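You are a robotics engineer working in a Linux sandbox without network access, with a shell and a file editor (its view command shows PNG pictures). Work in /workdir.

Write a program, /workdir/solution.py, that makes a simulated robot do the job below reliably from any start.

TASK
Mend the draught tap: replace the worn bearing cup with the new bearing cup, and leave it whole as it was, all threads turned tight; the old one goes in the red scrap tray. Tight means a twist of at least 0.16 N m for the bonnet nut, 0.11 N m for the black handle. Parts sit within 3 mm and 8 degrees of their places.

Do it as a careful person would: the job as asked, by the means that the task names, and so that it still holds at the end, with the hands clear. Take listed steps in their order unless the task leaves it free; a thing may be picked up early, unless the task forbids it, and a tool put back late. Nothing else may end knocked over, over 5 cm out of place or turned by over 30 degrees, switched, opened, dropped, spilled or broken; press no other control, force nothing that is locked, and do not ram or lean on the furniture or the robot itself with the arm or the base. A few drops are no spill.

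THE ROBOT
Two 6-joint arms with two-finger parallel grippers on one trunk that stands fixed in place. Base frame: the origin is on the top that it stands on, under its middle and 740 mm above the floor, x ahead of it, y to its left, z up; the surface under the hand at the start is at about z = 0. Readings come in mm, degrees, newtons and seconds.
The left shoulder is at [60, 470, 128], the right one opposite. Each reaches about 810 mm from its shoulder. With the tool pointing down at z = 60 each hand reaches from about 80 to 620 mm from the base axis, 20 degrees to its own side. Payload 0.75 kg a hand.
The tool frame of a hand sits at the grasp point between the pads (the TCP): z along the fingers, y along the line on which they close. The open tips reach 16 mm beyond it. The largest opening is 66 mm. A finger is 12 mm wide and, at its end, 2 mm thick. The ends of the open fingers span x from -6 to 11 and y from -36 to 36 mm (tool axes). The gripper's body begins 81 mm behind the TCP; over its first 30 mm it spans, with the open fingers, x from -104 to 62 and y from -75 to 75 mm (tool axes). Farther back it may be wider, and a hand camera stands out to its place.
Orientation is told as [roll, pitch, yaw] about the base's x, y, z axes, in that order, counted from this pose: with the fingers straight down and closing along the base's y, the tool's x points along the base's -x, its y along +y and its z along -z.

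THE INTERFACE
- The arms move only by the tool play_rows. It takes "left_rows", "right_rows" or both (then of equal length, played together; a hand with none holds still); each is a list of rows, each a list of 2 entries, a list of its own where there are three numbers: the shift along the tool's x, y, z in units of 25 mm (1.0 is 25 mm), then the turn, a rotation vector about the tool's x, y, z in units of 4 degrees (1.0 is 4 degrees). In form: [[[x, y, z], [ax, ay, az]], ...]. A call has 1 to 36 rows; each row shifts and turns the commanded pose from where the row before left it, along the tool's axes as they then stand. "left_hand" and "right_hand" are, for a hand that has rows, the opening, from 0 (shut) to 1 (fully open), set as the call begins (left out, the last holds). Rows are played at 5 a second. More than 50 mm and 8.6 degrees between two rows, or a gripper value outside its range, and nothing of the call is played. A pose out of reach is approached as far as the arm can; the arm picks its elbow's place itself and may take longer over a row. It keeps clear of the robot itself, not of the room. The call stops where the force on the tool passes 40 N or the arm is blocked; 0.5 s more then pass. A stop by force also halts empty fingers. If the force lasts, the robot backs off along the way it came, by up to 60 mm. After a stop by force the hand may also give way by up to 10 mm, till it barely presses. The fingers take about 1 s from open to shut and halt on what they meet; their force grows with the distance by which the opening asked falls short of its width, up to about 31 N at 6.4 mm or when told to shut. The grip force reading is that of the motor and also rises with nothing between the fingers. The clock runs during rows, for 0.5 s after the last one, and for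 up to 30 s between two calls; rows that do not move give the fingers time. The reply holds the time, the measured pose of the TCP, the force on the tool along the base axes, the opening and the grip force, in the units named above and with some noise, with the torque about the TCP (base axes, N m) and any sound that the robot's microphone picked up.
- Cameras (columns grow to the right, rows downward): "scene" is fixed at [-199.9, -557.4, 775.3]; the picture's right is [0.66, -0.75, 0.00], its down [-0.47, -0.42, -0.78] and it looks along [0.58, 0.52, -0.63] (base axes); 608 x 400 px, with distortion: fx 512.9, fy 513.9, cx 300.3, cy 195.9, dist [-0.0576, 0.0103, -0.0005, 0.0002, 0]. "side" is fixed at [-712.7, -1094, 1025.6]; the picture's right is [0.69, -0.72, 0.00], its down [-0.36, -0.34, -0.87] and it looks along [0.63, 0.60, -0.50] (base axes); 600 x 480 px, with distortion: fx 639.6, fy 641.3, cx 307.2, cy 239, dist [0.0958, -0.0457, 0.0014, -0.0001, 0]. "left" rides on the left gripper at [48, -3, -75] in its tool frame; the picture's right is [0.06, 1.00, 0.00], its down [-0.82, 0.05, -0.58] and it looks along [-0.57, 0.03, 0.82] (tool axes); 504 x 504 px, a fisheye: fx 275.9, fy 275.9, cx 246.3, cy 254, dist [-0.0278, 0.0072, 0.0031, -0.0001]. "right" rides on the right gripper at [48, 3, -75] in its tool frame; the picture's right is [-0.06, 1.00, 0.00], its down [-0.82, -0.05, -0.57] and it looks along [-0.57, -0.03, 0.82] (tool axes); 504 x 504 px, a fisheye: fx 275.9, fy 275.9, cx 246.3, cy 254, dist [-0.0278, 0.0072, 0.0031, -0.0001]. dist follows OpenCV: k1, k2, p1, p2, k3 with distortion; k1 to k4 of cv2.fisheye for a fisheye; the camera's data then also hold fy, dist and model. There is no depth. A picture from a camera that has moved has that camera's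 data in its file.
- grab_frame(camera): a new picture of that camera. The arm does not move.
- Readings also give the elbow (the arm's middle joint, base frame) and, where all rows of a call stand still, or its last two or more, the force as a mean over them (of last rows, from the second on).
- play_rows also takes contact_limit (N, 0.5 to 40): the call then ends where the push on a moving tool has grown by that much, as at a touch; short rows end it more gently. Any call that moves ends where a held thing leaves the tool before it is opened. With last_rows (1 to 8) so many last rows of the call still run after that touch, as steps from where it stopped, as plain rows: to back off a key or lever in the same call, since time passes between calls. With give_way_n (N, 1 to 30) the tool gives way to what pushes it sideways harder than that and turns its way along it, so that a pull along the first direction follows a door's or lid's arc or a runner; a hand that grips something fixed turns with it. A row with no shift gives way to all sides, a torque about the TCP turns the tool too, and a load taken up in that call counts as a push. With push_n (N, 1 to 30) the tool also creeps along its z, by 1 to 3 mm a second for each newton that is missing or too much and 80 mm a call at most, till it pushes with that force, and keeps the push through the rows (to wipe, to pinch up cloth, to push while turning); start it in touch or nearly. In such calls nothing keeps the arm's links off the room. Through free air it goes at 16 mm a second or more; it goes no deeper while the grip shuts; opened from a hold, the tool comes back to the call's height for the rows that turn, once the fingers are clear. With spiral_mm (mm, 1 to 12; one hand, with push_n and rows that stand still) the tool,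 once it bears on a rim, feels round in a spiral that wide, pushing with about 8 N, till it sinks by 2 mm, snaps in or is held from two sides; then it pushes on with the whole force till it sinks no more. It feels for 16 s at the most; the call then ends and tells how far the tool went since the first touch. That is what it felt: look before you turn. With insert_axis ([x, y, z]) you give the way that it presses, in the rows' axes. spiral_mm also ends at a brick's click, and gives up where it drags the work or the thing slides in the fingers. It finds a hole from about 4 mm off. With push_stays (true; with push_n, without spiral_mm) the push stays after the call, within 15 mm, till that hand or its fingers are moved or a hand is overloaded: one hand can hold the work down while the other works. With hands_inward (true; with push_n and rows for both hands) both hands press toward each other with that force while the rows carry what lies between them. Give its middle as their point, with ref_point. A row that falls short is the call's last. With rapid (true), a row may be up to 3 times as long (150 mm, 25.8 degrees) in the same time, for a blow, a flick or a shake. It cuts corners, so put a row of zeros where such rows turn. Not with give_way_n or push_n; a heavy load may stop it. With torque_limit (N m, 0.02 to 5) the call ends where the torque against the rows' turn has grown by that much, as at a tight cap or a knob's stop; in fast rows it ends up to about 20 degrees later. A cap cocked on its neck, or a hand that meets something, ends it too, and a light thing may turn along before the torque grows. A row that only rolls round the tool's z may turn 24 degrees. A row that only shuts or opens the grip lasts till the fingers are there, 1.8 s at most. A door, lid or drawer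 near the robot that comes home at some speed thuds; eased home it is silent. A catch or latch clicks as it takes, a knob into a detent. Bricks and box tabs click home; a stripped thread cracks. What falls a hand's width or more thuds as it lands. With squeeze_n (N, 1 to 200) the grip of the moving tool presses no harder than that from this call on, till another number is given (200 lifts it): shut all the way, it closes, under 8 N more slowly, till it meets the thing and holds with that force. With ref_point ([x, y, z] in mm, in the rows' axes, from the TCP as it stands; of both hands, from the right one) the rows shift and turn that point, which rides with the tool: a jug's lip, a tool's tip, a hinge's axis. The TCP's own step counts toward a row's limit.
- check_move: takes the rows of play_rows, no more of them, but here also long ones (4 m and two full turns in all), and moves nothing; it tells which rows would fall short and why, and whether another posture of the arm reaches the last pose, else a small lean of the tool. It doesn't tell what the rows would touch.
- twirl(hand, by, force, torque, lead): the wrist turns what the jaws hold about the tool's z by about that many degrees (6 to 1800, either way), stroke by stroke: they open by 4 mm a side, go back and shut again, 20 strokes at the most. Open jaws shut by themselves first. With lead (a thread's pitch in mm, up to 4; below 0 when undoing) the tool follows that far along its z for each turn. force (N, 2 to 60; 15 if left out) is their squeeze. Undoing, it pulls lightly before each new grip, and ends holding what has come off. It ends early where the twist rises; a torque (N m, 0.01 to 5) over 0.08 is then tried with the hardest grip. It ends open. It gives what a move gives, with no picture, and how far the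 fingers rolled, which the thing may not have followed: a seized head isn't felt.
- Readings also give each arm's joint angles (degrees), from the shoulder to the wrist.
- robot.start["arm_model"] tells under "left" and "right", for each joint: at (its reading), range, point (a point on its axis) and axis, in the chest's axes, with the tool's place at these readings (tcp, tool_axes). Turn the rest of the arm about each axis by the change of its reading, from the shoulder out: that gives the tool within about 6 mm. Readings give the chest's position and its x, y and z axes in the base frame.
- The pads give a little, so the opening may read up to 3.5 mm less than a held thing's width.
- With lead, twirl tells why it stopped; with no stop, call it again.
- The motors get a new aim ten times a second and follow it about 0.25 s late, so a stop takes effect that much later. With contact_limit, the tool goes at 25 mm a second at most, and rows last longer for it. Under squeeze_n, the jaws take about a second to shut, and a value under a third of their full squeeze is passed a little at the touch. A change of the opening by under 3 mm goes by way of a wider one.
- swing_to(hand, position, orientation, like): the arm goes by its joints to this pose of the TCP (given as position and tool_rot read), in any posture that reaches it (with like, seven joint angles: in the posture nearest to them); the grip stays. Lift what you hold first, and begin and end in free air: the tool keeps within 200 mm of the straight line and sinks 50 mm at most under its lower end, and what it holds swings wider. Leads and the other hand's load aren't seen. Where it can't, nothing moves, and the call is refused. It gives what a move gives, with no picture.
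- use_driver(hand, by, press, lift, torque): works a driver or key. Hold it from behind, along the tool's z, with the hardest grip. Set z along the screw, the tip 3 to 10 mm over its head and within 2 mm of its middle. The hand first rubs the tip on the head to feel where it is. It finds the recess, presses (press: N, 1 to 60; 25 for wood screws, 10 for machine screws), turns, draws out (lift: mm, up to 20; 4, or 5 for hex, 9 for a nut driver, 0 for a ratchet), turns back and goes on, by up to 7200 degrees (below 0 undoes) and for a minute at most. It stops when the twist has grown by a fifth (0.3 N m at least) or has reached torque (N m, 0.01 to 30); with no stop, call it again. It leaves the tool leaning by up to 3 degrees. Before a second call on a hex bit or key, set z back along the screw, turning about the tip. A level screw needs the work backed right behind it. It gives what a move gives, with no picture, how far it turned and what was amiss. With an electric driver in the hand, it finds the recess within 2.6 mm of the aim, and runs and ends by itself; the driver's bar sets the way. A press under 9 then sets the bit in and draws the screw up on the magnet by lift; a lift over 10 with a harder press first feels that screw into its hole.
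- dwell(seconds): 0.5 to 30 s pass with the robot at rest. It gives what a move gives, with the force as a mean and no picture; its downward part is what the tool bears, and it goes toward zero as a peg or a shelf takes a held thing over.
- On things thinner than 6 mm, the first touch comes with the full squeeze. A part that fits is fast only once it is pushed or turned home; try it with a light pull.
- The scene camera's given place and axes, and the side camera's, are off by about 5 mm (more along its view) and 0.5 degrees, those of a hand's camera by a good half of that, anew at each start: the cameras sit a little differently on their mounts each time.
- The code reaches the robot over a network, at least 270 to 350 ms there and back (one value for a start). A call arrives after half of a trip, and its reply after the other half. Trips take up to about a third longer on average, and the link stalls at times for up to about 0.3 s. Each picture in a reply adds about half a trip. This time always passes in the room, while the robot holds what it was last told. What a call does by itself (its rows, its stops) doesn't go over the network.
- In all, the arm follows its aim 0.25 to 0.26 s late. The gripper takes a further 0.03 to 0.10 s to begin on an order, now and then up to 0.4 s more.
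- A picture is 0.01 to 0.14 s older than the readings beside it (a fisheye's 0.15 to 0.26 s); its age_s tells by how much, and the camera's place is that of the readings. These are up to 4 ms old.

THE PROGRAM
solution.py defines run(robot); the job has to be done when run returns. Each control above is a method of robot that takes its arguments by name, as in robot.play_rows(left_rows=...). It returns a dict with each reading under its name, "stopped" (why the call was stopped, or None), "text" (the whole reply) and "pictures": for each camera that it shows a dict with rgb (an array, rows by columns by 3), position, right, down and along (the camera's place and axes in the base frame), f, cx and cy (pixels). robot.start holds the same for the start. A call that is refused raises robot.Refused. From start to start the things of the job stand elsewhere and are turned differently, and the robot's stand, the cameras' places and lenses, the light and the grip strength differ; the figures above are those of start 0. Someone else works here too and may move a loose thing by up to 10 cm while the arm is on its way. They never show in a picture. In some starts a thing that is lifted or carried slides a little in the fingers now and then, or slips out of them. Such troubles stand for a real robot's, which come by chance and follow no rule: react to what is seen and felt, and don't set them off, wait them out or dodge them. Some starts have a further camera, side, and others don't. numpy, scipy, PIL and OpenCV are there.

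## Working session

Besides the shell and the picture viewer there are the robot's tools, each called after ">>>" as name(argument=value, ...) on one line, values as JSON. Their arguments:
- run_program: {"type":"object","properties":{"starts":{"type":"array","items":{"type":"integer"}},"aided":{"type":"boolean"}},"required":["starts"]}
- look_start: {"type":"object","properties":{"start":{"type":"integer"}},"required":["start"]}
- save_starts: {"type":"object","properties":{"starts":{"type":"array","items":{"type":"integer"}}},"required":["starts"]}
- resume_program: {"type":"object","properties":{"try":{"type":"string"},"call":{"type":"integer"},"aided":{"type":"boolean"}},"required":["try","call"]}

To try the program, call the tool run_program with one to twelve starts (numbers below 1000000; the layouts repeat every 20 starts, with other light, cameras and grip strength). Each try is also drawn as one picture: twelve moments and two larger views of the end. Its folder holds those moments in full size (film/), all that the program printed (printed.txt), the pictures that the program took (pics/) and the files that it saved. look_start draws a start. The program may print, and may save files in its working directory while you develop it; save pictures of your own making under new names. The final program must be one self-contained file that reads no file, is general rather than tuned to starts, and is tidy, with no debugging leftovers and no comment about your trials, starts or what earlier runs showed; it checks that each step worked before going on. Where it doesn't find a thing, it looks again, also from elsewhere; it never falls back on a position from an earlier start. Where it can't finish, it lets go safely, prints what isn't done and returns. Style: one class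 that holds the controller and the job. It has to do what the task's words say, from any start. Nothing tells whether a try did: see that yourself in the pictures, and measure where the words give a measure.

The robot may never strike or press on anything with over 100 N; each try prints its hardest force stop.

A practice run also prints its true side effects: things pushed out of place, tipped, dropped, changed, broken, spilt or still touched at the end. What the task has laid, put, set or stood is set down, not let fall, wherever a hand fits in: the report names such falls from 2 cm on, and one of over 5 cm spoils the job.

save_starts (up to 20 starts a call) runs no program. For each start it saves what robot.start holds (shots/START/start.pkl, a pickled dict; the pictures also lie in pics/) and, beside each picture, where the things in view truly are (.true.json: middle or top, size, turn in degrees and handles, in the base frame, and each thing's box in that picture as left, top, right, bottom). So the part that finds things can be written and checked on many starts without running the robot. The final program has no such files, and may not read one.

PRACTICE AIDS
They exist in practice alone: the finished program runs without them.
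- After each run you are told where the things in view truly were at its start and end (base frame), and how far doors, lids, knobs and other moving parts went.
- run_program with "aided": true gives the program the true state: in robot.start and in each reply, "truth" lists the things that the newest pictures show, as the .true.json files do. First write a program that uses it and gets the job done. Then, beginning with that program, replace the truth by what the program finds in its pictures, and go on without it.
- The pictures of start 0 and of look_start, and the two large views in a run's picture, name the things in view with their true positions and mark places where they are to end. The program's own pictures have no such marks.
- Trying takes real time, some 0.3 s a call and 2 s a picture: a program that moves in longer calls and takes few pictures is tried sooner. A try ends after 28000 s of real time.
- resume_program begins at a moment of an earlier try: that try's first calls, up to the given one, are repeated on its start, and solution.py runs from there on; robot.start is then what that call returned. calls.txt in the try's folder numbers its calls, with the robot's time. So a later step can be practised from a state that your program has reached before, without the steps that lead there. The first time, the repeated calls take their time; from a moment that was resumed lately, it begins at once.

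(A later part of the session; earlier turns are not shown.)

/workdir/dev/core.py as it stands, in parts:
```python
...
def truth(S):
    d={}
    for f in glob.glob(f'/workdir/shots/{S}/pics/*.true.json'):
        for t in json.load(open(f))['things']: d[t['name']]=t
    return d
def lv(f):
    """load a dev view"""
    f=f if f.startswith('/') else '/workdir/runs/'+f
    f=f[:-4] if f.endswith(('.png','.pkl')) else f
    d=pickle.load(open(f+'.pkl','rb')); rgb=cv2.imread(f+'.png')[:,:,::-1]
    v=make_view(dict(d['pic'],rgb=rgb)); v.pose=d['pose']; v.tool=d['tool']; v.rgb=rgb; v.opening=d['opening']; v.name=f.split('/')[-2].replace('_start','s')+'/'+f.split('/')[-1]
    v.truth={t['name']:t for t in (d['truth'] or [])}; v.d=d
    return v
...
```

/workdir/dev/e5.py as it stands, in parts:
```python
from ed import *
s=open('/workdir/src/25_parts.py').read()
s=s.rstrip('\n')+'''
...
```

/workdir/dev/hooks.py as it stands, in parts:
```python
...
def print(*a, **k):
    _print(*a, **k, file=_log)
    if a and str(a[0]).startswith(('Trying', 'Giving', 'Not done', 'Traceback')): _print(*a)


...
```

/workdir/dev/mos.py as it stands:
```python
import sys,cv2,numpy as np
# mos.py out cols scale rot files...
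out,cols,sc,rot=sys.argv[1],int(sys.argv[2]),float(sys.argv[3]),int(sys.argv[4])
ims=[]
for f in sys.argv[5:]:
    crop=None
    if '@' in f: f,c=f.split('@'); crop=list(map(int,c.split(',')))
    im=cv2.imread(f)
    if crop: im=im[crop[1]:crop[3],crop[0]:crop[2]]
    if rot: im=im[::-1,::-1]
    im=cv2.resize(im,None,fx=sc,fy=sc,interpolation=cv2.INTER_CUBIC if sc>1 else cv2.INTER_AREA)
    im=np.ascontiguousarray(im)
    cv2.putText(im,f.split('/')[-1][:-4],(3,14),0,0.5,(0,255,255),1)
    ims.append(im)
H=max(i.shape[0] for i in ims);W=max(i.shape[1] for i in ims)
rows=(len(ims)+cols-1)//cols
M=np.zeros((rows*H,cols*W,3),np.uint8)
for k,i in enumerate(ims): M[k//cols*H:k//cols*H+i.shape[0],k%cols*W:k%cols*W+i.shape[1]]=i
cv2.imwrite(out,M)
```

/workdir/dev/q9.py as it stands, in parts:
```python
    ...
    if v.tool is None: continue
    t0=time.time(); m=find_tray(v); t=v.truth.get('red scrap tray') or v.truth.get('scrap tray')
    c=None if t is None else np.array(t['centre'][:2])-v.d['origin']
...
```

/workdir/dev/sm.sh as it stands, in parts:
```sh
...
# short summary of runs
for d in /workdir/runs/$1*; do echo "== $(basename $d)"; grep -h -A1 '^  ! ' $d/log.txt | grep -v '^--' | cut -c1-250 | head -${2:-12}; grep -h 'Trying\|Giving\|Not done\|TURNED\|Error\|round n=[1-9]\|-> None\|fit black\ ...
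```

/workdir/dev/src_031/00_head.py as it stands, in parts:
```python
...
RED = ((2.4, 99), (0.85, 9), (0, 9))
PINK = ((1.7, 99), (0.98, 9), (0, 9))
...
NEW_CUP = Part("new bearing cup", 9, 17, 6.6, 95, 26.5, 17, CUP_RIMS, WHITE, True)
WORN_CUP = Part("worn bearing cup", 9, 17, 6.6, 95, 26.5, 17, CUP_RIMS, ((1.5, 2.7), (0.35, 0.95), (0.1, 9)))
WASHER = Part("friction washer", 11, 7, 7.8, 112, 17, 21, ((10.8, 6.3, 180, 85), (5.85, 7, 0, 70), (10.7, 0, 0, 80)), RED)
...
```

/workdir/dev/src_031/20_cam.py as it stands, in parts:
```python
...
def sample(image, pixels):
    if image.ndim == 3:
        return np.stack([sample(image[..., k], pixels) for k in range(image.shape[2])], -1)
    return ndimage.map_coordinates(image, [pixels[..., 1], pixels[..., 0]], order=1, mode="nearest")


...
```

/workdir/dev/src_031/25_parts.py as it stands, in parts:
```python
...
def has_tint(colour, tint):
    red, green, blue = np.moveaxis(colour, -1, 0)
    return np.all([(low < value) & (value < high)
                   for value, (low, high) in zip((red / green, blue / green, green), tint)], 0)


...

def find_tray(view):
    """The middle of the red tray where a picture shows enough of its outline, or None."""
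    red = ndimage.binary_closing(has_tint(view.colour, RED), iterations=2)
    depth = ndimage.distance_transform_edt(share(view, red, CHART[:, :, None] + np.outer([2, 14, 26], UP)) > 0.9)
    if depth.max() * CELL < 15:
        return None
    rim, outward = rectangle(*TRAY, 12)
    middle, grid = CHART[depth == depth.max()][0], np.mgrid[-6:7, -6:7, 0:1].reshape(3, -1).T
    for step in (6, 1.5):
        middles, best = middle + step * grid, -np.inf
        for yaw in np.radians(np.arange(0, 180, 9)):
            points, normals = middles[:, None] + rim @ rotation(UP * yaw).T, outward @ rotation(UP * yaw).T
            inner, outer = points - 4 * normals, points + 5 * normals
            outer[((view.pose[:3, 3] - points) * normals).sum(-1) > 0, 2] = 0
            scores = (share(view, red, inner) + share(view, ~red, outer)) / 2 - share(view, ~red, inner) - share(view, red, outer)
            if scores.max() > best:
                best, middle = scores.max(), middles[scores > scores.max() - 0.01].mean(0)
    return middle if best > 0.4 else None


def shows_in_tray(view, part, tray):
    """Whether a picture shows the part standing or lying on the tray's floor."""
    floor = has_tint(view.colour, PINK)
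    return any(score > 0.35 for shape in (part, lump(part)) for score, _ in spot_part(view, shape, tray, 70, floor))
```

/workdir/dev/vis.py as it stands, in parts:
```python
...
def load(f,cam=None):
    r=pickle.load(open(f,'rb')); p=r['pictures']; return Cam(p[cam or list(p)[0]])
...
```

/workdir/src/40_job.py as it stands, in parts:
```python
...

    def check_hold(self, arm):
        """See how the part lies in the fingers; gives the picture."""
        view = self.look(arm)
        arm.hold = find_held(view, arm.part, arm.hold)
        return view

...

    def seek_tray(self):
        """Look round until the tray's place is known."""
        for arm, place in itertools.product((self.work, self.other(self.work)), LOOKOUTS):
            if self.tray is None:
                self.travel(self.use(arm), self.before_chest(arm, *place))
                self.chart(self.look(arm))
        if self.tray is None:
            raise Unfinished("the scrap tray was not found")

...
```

```bash
cd /workdir; t(){ awk -v a=$2 -v b=$3 '$1>=a && $1<=b' runs/$1/trace.txt | sed 's/  */ /g; s/\[ /[/g; s/rot \[[^]]*\] //; s/ q \[.*//' | cut -c1-200; echo; }; for s in 82 83 87; do echo == $s; grep -B6 'Trying' runs/032_start$s/log.txt | sed 's/  */ /g; s/\[ /[/g' | cut -c1-200; grep -A1 Trying runs/032_start$s/log.txt | grep recover; done
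```

```text
== 82
 grip friction washer open 20.9 force 30.5 hold [1.8 0. 16.7] crept [0.9 -0.7 -0.3]
 held friction washer sup 0.90 exp [1.8 0. 16.7] fit [2.5 0.1 14.9] tilt 2.3 true [2.2 -0.3 16.7] tilt 2
 thread_on [298 t=609] left [0. -0.3 0. ]
 held friction washer sup 0.90 exp [2.5 0.1 14.9] fit [2.5 0.1 14.8] tilt 0.3 true [2. -0.3 16.5] tilt 3
 lower n=5 [-0.1 -2.2 166.9] miss [-0.5 -0.3 -0.3 1. -0.6 -1.1] droop [1.2 0. 3.6] drag [-1.4 -0.3 -0.1] lean 2.7
 round n=8 [0.3 -3.2 152. ] -> [-0.1 -1.3 151.7] F [-1.1, 2.9, 5.0]
Trying again: the friction washer does not go down the lever.
--
 grip friction washer open 20.8 force 30.6 hold [1.2 0. 16.3] crept [0. -0.5 -0.2]
 held friction washer sup 0.90 exp [1.2 0. 16.3] fit [2. 0.1 14.4] tilt 2.4 true [1.7 0.1 16.5] tilt 1
 thread_on [358 t=743] left [-0.2 -0.3 0. ]
 held friction washer sup 0.92 exp [2. 0.1 14.4] fit [2.1 0.1 14.3] tilt 0.7 true [1.9 -0.4 16.2] tilt 3
 lower n=5 [-0.4 -1.6 166.4] miss [-0.3 -0.4 0.1 1.8 0.2 0.4] droop [2.3 -0.6 5. ] drag [-1.2 0.7 -0.2] lean 3.0
 round n=8 [-0.5 -2.9 151.9] -> [-0.7 -1.5 151.9] F [-3.1, 5.2, 2.4]
Trying again: the friction washer does not go down the lever.
recover [315 t=654] friction washer
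recover [375 t=788] friction washer
== 83
 held bonnet nut sup 0.85 exp [2.2 -0.1 33.2] fit [1.8 -0. 23.6] tilt -0.4 true [1.9 -0.1 24.4] tilt 0
 held bonnet nut sup 0.45 exp [2.2 -0.1 43.2] fit [8. 0.2 43.7] tilt 1.0 true [1.9 -0.1 24.4] tilt 0
 lower n=7 [-0.2 1.8 149.2] miss [0.4 -0.5 -0.1 0.2 -0. 1.9] droop [-1. 1.3 9.6] drag [0.8 -1.7 1.4] lean 1.3
 round n=0 [0.9 0.1 114.3] -> [0.9 0.1 114.3] F [4.8, 9.5, 0.5]
 feel n=4 [0.8 -0.2 102.9] -> [-0.2 -1.9 102.1] F [1.4, 1.6, -1.6]
 round n=2 [-0.2 -1.9 102.1] -> [0.5 0.1 101.7] F [-1.8, -3.0, 0.2]
Trying again: the bonnet nut does not go down the lever.
recover [309 t=631] bonnet nut
== 87
 grip friction washer open 20.9 force 28.1 hold [2.6 -0. 15.9] crept [0.8 1.9 -0. ]
 held friction washer sup 0.92 exp [2.6 0. 15.9] fit [4.3 0.1 14.8] tilt 3.0 true [3.7 -0.7 16.3] tilt 1
 thread_on [274 t=592] left [-0.4 0.7 0. ]
 held friction washer sup 0.92 exp [4.3 0.1 14.8] fit [4.4 0.1 14.8] tilt 0.8 true [3.6 0.6 16.2] tilt 3
 lower n=7 [-0.5 -2.7 167. ] miss [0.3 0.2 -0.3 1.7 2.8 -1.2] droop [-3.8 -2.9 1.5] drag [2.2 0.8 -4.2] lean 3.6
 round n=8 [0.7 -3. 151.2] -> [-1.4 -0.5 151.3] F [-2.5, 2.2, 6.2]
Trying again: the friction washer does not go down the lever.
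recover [293 t=644] friction washer
```

```bash
cd /workdir; t(){ awk -v a=$2 -v b=$3 '$1>=a && $1<=b' runs/$1/trace.txt | sed 's/  */ /g; s/\[ /[/g; s/rot \[[^]]*\] //' | cut -c1-200; echo; }; t 032_start82 301 315;  t 032_start82 361 368; t 032_start87 277 287; t 032_start83 300 309; cd runs/032_start91; python3 ../../dev/mos.py ../../dev/a.png 3 0.9 1 v190*.png v196*.png v198*.png v202*.png v229*.png v284*.png
```

```text
301 refit/thread_on l n=4 tool [-0.6 0.3 191.2] aim-read [3.6 -1.4 1. ] op 20.9 F [-4.7, 6.2, -3.9] q [54.7 26.7 59.2 -1.7 92.7 -34. ]
302 lower_to/settle_at l n=16 tool [2. -0.8 186.1] aim-read [1. -0.4 4.1] op 20.9 F [-0.6, 1.5, -1.7] q [54.5 27.4 59. -1.7 92.5 -34.2]
303 lower_to/settle_at l n=16 tool [-0.2 -2.6 185.4] aim-read [1.2 0. 3.6] op 20.9 F [-1.2, 1.1, -0.5] q [54.6 27.6 58.8 -1.1 92.7 -34. ]
304 thread_on/lower_to l n=4 tool [-1. -1.5 167.9] aim-read [-0.8 0. 5.3] op 20.9 F [3.7, -4.2, 1.1] q [54.6 27.5 62.3 -1.1 89.6 -33.6]
305 thread_on/lower_to l n=1 tool [-1.1 -1.5 167.9] aim-read [0. -0.4 4.6] op 20.9 F [0.2, -1.4, -1.1] q [54.6 27.5 62.3 -1.1 89.6 -33.6]
306 thread_on/lower_to l n=1 tool [-1.1 -1.5 168. ] aim-read [0.9 -0.9 2.3] op 20.9 F [-0.8, 2.0, -1.0] q [54.6 27.5 62.3 -1.1 89.6 -33.6]
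307 refit/thread_on l n=5 tool [0. -4.7 167. ] aim-read [0.3 1.9 -8. ] op 20.9 F [2.9, -3.6, 10.9] q [54.6 26.7 63.8 -0.8 87. -33.8]
308 thread_on/feel_round l n=8 tool [0.1 -4.5 167. ] aim-read [3.2 0.2 -7.5] op 20.9 F [-2.9, 5.6, 5.2] q [54.7 26.7 63.9 -1. 87. -33.8]
309 thread_on/feel_round l n=8 tool [0.7 -5.2 166.8] aim-read [3.3 0.2 -7.3] op 20.9 F [-3.3, 5.1, 5.4] q [54.7 27. 63.4 -1. 87.3 -33.8]
310 thread_on/feel_round l n=8 tool [1. -6.2 167. ] aim-read [3.7 0.5 -7.5] op 20.9 F [-4.0, 5.7, 4.2] q [54.7 27.1 63.2 -1. 87.3 -33.7]
311 thread_on/feel_round l n=8 tool [1.1 -6.7 167.1] aim-read [4.3 0.3 -7.6] op 20.9 F [-4.6, 6.3, 5.1] q [54.7 27.4 62.8 -1. 87.6 -33.7]
312 thread_on/feel_round l n=8 tool [1.1 -7.2 167.2] aim-read [5. 0.1 -7.7] op 20.9 F [-5.2, 6.1, 5.4] q [54.8 27.4 62.7 -1.1 87.6 -33.7]
313 thread_on/feel_round l n=8 tool [1.8 -8.2 167.1] aim-read [5.1 0.4 -7.6] op 20.9 F [-5.7, 6.8, 5.3] q [54.8 27.8 62. -1. 87.9 -33.7]
314 thread_on/feel_round l n=8 tool [1.3 -8.9 167.3] aim-read [6.2 0.4 -7.8] op 20.9 F [-5.7, 8.1, 5.2] q [54.9 28. 61.7 -1. 88.3 -33.7]
315 thread_on/feel_round l n=16 tool [-0.4 -2.8 166.7] aim-read [1.5 0.6 -7.1] op 20.9 F [-1.1, 2.9, 5.0] q [54.6 26.1 64.9 -1. 86.3 -33.9]

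361 refit/thread_on l n=4 tool [0.3 0.7 190.6] aim-read [4.4 -1.1 1.8] op 20.8 F [-4.5, 6.6, -3.4] q [54.6 26.7 59.3 -1.6 92.6 -34. ]
362 lower_to/settle_at l n=16 tool [2.5 0.7 184.7] aim-read [2.2 -1.1 5.7] op 20.8 F [-1.5, 2.6, -2.1] q [54.3 27.3 59.4 -1.4 92.3 -34.4]
363 lower_to/settle_at l n=16 tool [-0.5 -2.1 185. ] aim-read [2.3 -0.6 5. ] op 20.8 F [-1.7, 1.4, -1.4] q [54.7 27.2 59.6 -1.2 92. -33.5]
364 thread_on/lower_to l n=4 tool [-1.6 -1. 166.5] aim-read [-0. -0.3 6. ] op 20.8 F [5.8, -6.3, 1.3] q [54.7 27.1 63.3 -1.1 88.8 -33.5]
365 thread_on/lower_to l n=1 tool [-2. -1.9 166. ] aim-read [1.4 0.1 6.5] op 20.8 F [3.1, -6.6, 2.7] q [54.7 27.1 63.4 -0.9 88.6 -33.8]
366 thread_on/lower_to l n=1 tool [-2.1 -1.9 166. ] aim-read [2.8 0.3 5.1] op 20.8 F [2.8, -2.4, 0.3] q [54.7 27.1 63.3 -0.8 88.7 -33.9]
367 refit/thread_on l n=5 tool [-0.7 -4. 166.3] aim-read [2.3 2.6 -5.9] op 20.8 F [1.9, -3.5, 8.9] q [54.7 26.6 64.2 -0.8 86.9 -34. ]
368 thread_on/feel_round l n=8 tool [0.1 -4.7 166.5] aim-read [3.9 0.4 -6.1] op 20.8 F [-4.4, 5.8, 3.5] q [54.7 26.3 64.7 -0.9 86.1 -34. ]

277 refit/thread_on l n=4 tool [-1.9 0.3 194.4] aim-read [1.3 -3.3 -1.6] op 20.9 F [-4.6, 5.5, -2.9] q [54.3 25. 61.7 1.1 90.3 -37.6]
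278 lower_to/settle_at l n=16 tool [1.1 -1. 191.1] aim-read [-1.7 -2. -0.3] op 20.9 F [-0.7, 1.4, -0.6] q [54. 25.8 61. 1.2 90.3 -37.9]
279 lower_to/settle_at l n=16 tool [-0.6 -2.3 181. ] aim-read [-1.5 -2.4 3.8] op 20.9 F [1.4, -1.4, 0.0] q [54.1 26.2 62.3 1.7 89.2 -37.9]
280 lower_to/settle_at l n=16 tool [0. -2.1 187.4] aim-read [-2.1 -2.9 1.3] op 20.9 F [-1.0, 1.2, -0.5] q [53.8 25.8 61.8 2.1 89.6 -38.1]
281 lower_to/settle_at l n=16 tool [1.3 -2.8 184.9] aim-read [-3.9 -2.8 1.5] op 20.9 F [1.5, 0.1, 0.1] q [53.7 25.9 62.1 2.2 88.9 -38.2]
282 thread_on/lower_to l n=5 tool [-4.3 -2.3 168.3] aim-read [-4.1 -1.6 -1. ] op 20.9 F [2.1, -3.2, 1.8] q [54.3 25.9 65.2 2. 86.9 -37.3]
283 thread_on/lower_to l n=1 tool [-4.5 -2.2 168.1] aim-read [-0.8 -2.1 -1.6] op 20.9 F [-3.6, 4.2, -2.0] q [54.3 25.9 65.3 2. 86.9 -37.3]
284 thread_on/lower_to l n=1 tool [-2.2 -5.6 168.2] aim-read [0.1 0.9 -3.9] op 20.9 F [0.5, -2.2, 1.1] q [54.3 25.9 65.3 2. 85.7 -37.4]
285 refit/thread_on l n=5 tool [0.4 -6.2 166.3] aim-read [-1.6 3.2 -13.4] op 20.9 F [0.9, -2.4, 11.7] q [54.1 25.7 66.1 1.9 84.2 -37.7]
286 thread_on/feel_round l n=8 tool [-1.4 -6. 166.5] aim-read [-0.9 -1.6 -8.9] op 20.9 F [-4.0, 5.8, 5.4] q [54.3 25.3 66.7 1.9 83.9 -37.5]
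287 thread_on/feel_round l n=8 tool [-1.4 -6.1 166.5] aim-read [-0.2 -2.2 -8.9] op 20.9 F [-3.7, 5.7, 3.1] q [54.3 25.4 66.5 1.9 84.1 -37.5]

300 thread_on/lower_to r n=1 tool [-0.8 0.8 149.8] aim-read [-0.1 -0.2 12.4] op 33.1 F [5.2, 7.9, 0.6] q [55.9 35.2 52.6 4. 91.6 -37.1]
301 thread_on/lower_to r n=1 tool [-0.4 1.8 147.3] aim-read [-0. -0.4 12.8] op 33.1 F [5.6, 7.9, 1.3] q [55.9 35.1 53.1 4.1 90.8 -37.2]
302 refit/thread_on r n=5 tool [1. 2. 137.5] aim-read [-1.2 -0.6 12.5] op 33.1 F [4.8, 9.5, 0.5] q [55.8 35.1 55. 3.9 88.7 -37.1]
303 refit/thread_on r n=3 tool [0.8 1.8 126.1] aim-read [-0.9 -0.4 11.6] op 33.1 F [5.4, 7.7, 0.8] q [55.9 35.1 57.2 3.9 86.4 -37.1]
304 thread_on/feel_down r n=1 tool [0.9 1.7 125.3] aim-read [-1. -0.3 9.9] op 33.1 F [4.6, 7.3, 1.8] q [55.8 35. 57.5 3.9 86.1 -37.1]
305 thread_on/feel_down r n=1 tool [0.8 1.6 125.3] aim-read [-0.9 -0.2 7.4] op 33.1 F [3.9, 6.1, 3.6] q [55.9 34.8 57.9 3.8 85.7 -37.1]
306 thread_on/feel_down r n=1 tool [0.7 1.5 125.3] aim-read [-0.8 -0.1 4.9] op 33.1 F [3.9, 5.9, 4.4] q [55.9 34.6 58.3 3.9 85.3 -37.1]
307 thread_on/feel_down r n=1 tool [-0.1 0. 125.3] aim-read [0.1 1.3 10.9] op 33.1 F [1.4, 1.6, -1.6] q [55.8 34.5 58.4 3.9 85.7 -37.1]
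308 thread_on/feel_round r n=8 tool [-0.2 0.7 122.3] aim-read [1.3 0.3 6.1] op 33.1 F [-4.0, -4.4, -5.2] q [55.9 33.8 60.1 4. 83.7 -36.8]
309 thread_on/feel_round r n=16 tool [0.4 1.7 124.9] aim-read [-1.4 1.5 3.5] op 33.1 F [-1.8, -3.0, 0.2] q [55.8 34. 59.3 4.1 84.2 -36.8]
```

View /workdir/dev/a.png

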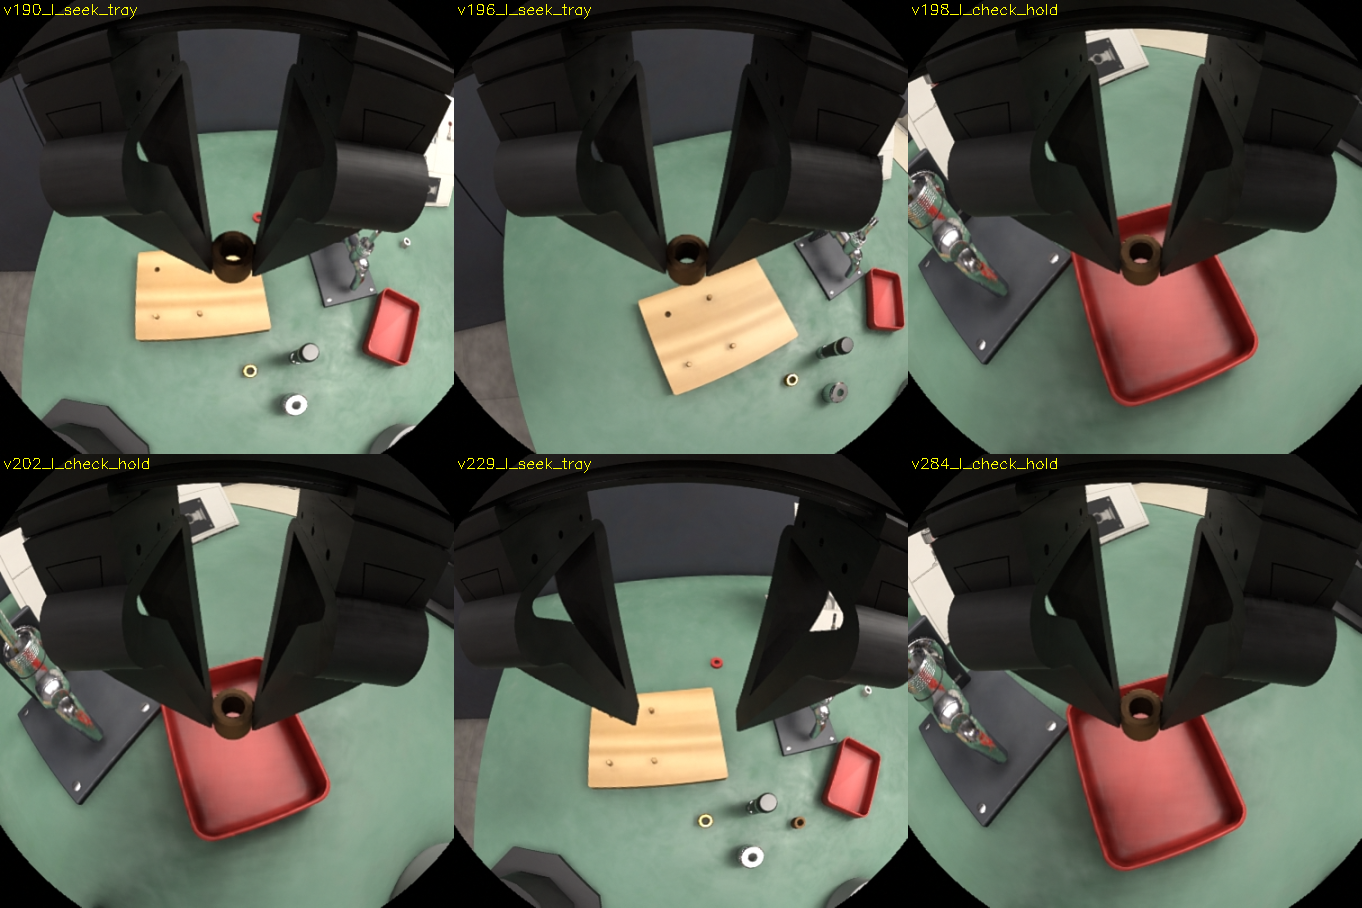

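```bash
cd /workdir/dev; cat > s2.py <<'E'
from core import *
import multiprocessing as mp,random
src=open('/workdir/src/25_parts.py').read(); src=src[src.index('def find_tray'):src.index('def shows_in_tray')]
exec(src.replace('find_tray','find_tray2').replace('has_tint(view.colour, RED)','has_tint(view.colour, RED) | has_tint(view.colour, PINK)'))
exec(src.replace('find_tray','find_tray3').replace('has_tint(view.colour, RED)','has_tint(view.colour, PINK)'))
def job(f):
    v=lv(f); t=v.truth.get('red scrap tray')
    if v.tool is None: return None
    t=None if t is None else np.array(t['centre'][:2])-v.d['origin']
    return v.name,[None if r is None else (999 if t is None else round(float(np.linalg.norm(r[:2]-t)),1)) for r in (find_tray(v),find_tray2(v),find_tray3(v))]
F=[]
for d in sorted(glob.glob('/workdir/runs/03[0-2]*')):
    fs=sorted(glob.glob(d+'/v*.pkl'))
    P=[(f,pickle.load(open(f,'rb'))['part']) for f in fs]
    ks=[k for k,(f,p) in enumerate(P) if p=='worn bearing cup' and 'check_hold' in f]
    if ks: F+=[fs[ks[-1]],fs[ks[-1]+1]]+[fs[k] for k in ks[:-1] if d.endswith('91')]
    F+=random.Random(1).sample([f for f in fs if 'study' in f],2)+[f for f in fs if 'seek_tray' in f][:6]
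with mp.Pool(2) as p:
    for r in p.imap(job,F):
        if r: print(*r)
E
time OMP_NUM_THREADS=1 OPENBLAS_NUM_THREADS=1 python3 s2.py > o1.txt; wc -l o1.txt; grep -v study o1.txt | awk '/None/ || /[ \[][0-9][0-9]+\./ || /999/'; echo; grep study o1.txt | awk '/None/ || /[ \[][0-9][0-9]+\./ || /999/' | grep -v 'None, None, None'
```

```text
159 o1.txt
032s91/v297_l_set_down [None, 0.5, 1.0]
032s91/v188_l_check_hold [None, 1.6, 1.6]
032s91/v198_l_check_hold [None, 1.1, 1.1]
032s91/v202_l_check_hold [None, 2.0, 2.0]
032s91/v206_l_check_hold [None, 2.2, 2.2]
032s91/v210_l_check_hold [None, 0.6, 0.6]
032s91/v252_l_check_hold [7.6, 8.2, None]
032s91/v254_l_check_hold [None, 1.1, 1.1]
032s91/v264_l_check_hold [None, 0.7, 0.7]
032s91/v274_l_check_hold [None, 0.6, 0.7]
032s91/v190_l_seek_tray [None, 4.3, 4.0]
032s91/v192_l_seek_tray [None, None, None]
032s91/v194_l_seek_tray [None, None, None]
032s91/v196_l_seek_tray [999, 999, 999]

030s60/v021_l_study [22.8, 1.8, 19.8]
030s63/v018_r_study [6.2, 11.4, 9.6]
030s76/v029_l_study [None, 4.0, 3.4]
031s71/v256_r_study [None, 0.5, 0.5]
031s72/v018_r_study [3.0, None, None]
031s74/v025_l_study [12.3, 7.5, 7.5]
031s77/v025_l_study [11.0, 8.5, 8.5]
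031s78/v025_l_study [11.6, 8.9, 8.9]
031s96/v029_l_study [None, 5.0, 5.0]
032s80/v021_l_study [26.3, 2.8, 20.2]
032s83/v018_r_study [10.0, 11.3, 11.3]
032s83/v024_r_study [None, 0.7, 0.7]
032s89/v024_r_study [None, 1.5, 1.5]
032s92/v018_r_study [3.9, None, None]
real	3m14.066s
user	5m33.856s
sys	0m7.048s
```

```bash
cd /workdir/dev; cat > s3.py <<'E'
import glob,re,numpy as np
np.set_printoptions(linewidth=200,suppress=True,precision=1)
def load(f):
    R=[]
    for l in open(f):
        m=re.match(r'(\d+) (\S+) (\w) n=(\d+) tool \[(.*?)\] aim-read \[(.*?)\] rot \[(.*?)\] op (\S+) F \[(.*?)\] q \[(.*?)\]',l)
        g=m.groups(); v=lambda s:np.array(s.replace(',',' ').split(),float)
        R.append(dict(k=int(g[0]),ctx=g[1],h=g[2],n=int(g[3]),p=v(g[4]),d=v(g[5]),F=v(g[8]),q=v(g[9]),run=f.split('/')[-2]))
    return R
if __name__=='__main__':
    A=[load(f) for f in sorted(glob.glob('/workdir/runs/03[0-2]*/trace.txt')+glob.glob('/workdir/runs/029*/trace.txt'))]
    S={}
    for R in A:
        for i,r in enumerate(R[:-4]):
            if r['ctx']=='lower_to/settle_at' and R[i+1]['ctx'].endswith('/lower_to') and R[i+3]['ctx']==R[i+1]['ctx']:
                s=np.array([1,1 if r['h']=='l' else -1,1])
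                S.setdefault(R[i+1]['ctx'],[]).append([(R[i+j]['d']-r['d'])*s for j in (1,2,3)]+[(R[i+1]['p']-r['p'])*s])
    for c,v in S.items():
        v=np.array(v); print(c,len(v),'mean',*v.mean(0),'sd',*v.std(0))
    # feel_down endings
    E={}
    for R in A:
        for i,r in enumerate(R[:-1]):
            if r['ctx'].endswith('feel_down') and R[i+1]['ctx']!=r['ctx']:
                j=i
                while R[j-1]['ctx']==r['ctx']: j-=1
                E.setdefault(r['ctx'],[]).append((R[i-1]['F'][2],[x['F'][2] for x in R[j-1:i]],r['run'],r['k']))
    for c,v in E.items():
        f=np.array([x[0] for x in v]); print(c,len(f),np.percentile(f,[0,2,5,10,25,50,75,90,98,100]))
        for x in sorted(v)[:14]: print('   ',x[2],x[3],np.array(x[1]))
        f=np.array([x[1][0] for x in v]); print('  first',np.percentile(f,[0,2,5,10,25,50,75,90,98,100]))
E
python3 s3.py
```

```text
set_down/lower_to 291 mean [-1.3  1.9 -5.2] [-1.5  2.4 -5.7] [-1.4  2.5 -5.7] [ 0.5 -1.8 -9.5] sd [1.4 1.4 1.9] [1.6 1.3 2.1] [1.8 1.4 2. ] [1.9 1.8 4.2]
reach_round/lower_to 189 mean [-0.8  1.2 -1.9] [-0.5  0.5 -3.7] [-0.6  0.6 -5.3] [ -0.7   1.3 -12.8] sd [1.2 0.9 3.6] [1.4 1.2 3.9] [1.5 1.4 3.3] [1.  1.4 4. ]
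close_in/lower_to 351 mean [-1.2  2.3 -5.7] [-1.3  2.7 -6. ] [-1.2  2.7 -5.9] [ 0.4 -1.1 -7.3] sd [1.5 1.3 2. ] [1.6 1.2 1.9] [1.7 1.4 1.9] [1.2 1.5 3.2]
thread_on/lower_to 239 mean [-0.6  1.3  0.7] [-0.4  0.5 -0.3] [-0.6  0.4 -1.5] [ -0.5   1.2 -19.1] sd [1.3 1.  3.1] [1.4 1.4 3.5] [1.6 1.5 3.7] [ 1.   1.1 10.8]
turn_over/lower_to 5 mean [-0.6  2.4 -3.8] [-0.2  2.6 -3.8] [ 0.1  2.8 -3.8] [-1.  -0.1 -7.7] sd [1.2 1.1 0.3] [1.9 1.4 0.4] [2.2 1.6 0.9] [1.4 1.3 3.4]
set_down/feel_down 290 [ 0.4  1.7  6.3  8.5 10.2 12.9 16.9 20.4 26.8 37.6]
    031_start68 183 [1.4 1.3 0.5 0.4]
    032_start91 341 [-1.3 -1.  -0.5  0.6]
    029_start48 102 [1.5 1.2 1.9 0.9 1.5 2.  0.8 0.7]
    029_start48 71 [2.  2.  1.8 0.9 0.9 2.  1.  1.2]
    029_start48 132 [1.6 1.3 1.2 0.9 0.9 1.8 0.8 1.3]
    029_start48 117 [0.9 1.7 1.2 2.  0.9 1.9 1.5 1.6]
    029_start48 87 [0.6 1.7 1.5 2.3 0.9 2.  1.5 1.2 1.7]
    031_start96 195 [3.3 0.3 2.1]
    030_start60 183 [1.  1.3 0.8 2.7]
    030_start76 201 [1.4 2.5 0.7 4.  3.8]
    030_start46 187 [-0.1  0.3 -0.3  2.4  3.9]
    029_start57 185 [1.2 1.5 1.4 4.7 4.4]
    031_start79 184 [0.6 4.9 5.  6. ]
    029_start51 323 [0.2 0.5 0.6 0.7 4.9 6.1]
  first [-1.3 -0.1  0.3  0.7  1.1  1.5  1.9  2.3  2.7  3.4]
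thread_on/feel_down 234 [ 2.   4.   4.4  5.1  6.7 10.2 12.  13.3 14.4 16.5]
    030_start76 404 [0.8 2.  0.5 0.8 2. ]
    031_start70 437 [0.4 1.  3. ]
    029_start56 511 [0.9 1.3 0.6 1.6 3.4]
    029_start55 374 [1.4 3.  3.4]
    029_start53 436 [1.2 3.2 3.9]
    032_start83 448 [1.2 1.9 3.1 4.1]
    029_start51 517 [1.7 1.7 4.1]
    032_start87 473 [1.  3.4 4.2]
    031_start75 396 [1.  4.4 4.2]
    032_start80 423 [1.5 0.8 0.2 2.5 4.2]
    031_start68 492 [1.9 4.7 4.3]
    032_start83 307 [0.8 1.8 3.6 4.4]
    031_start71 366 [1.7 1.8 3.8 4.4]
    032_start82 538 [0.7 2.7 4.6]
  first [-0.7  0.   0.4  0.7  1.3  1.9  2.7  4.1  7.5  9.9]
```

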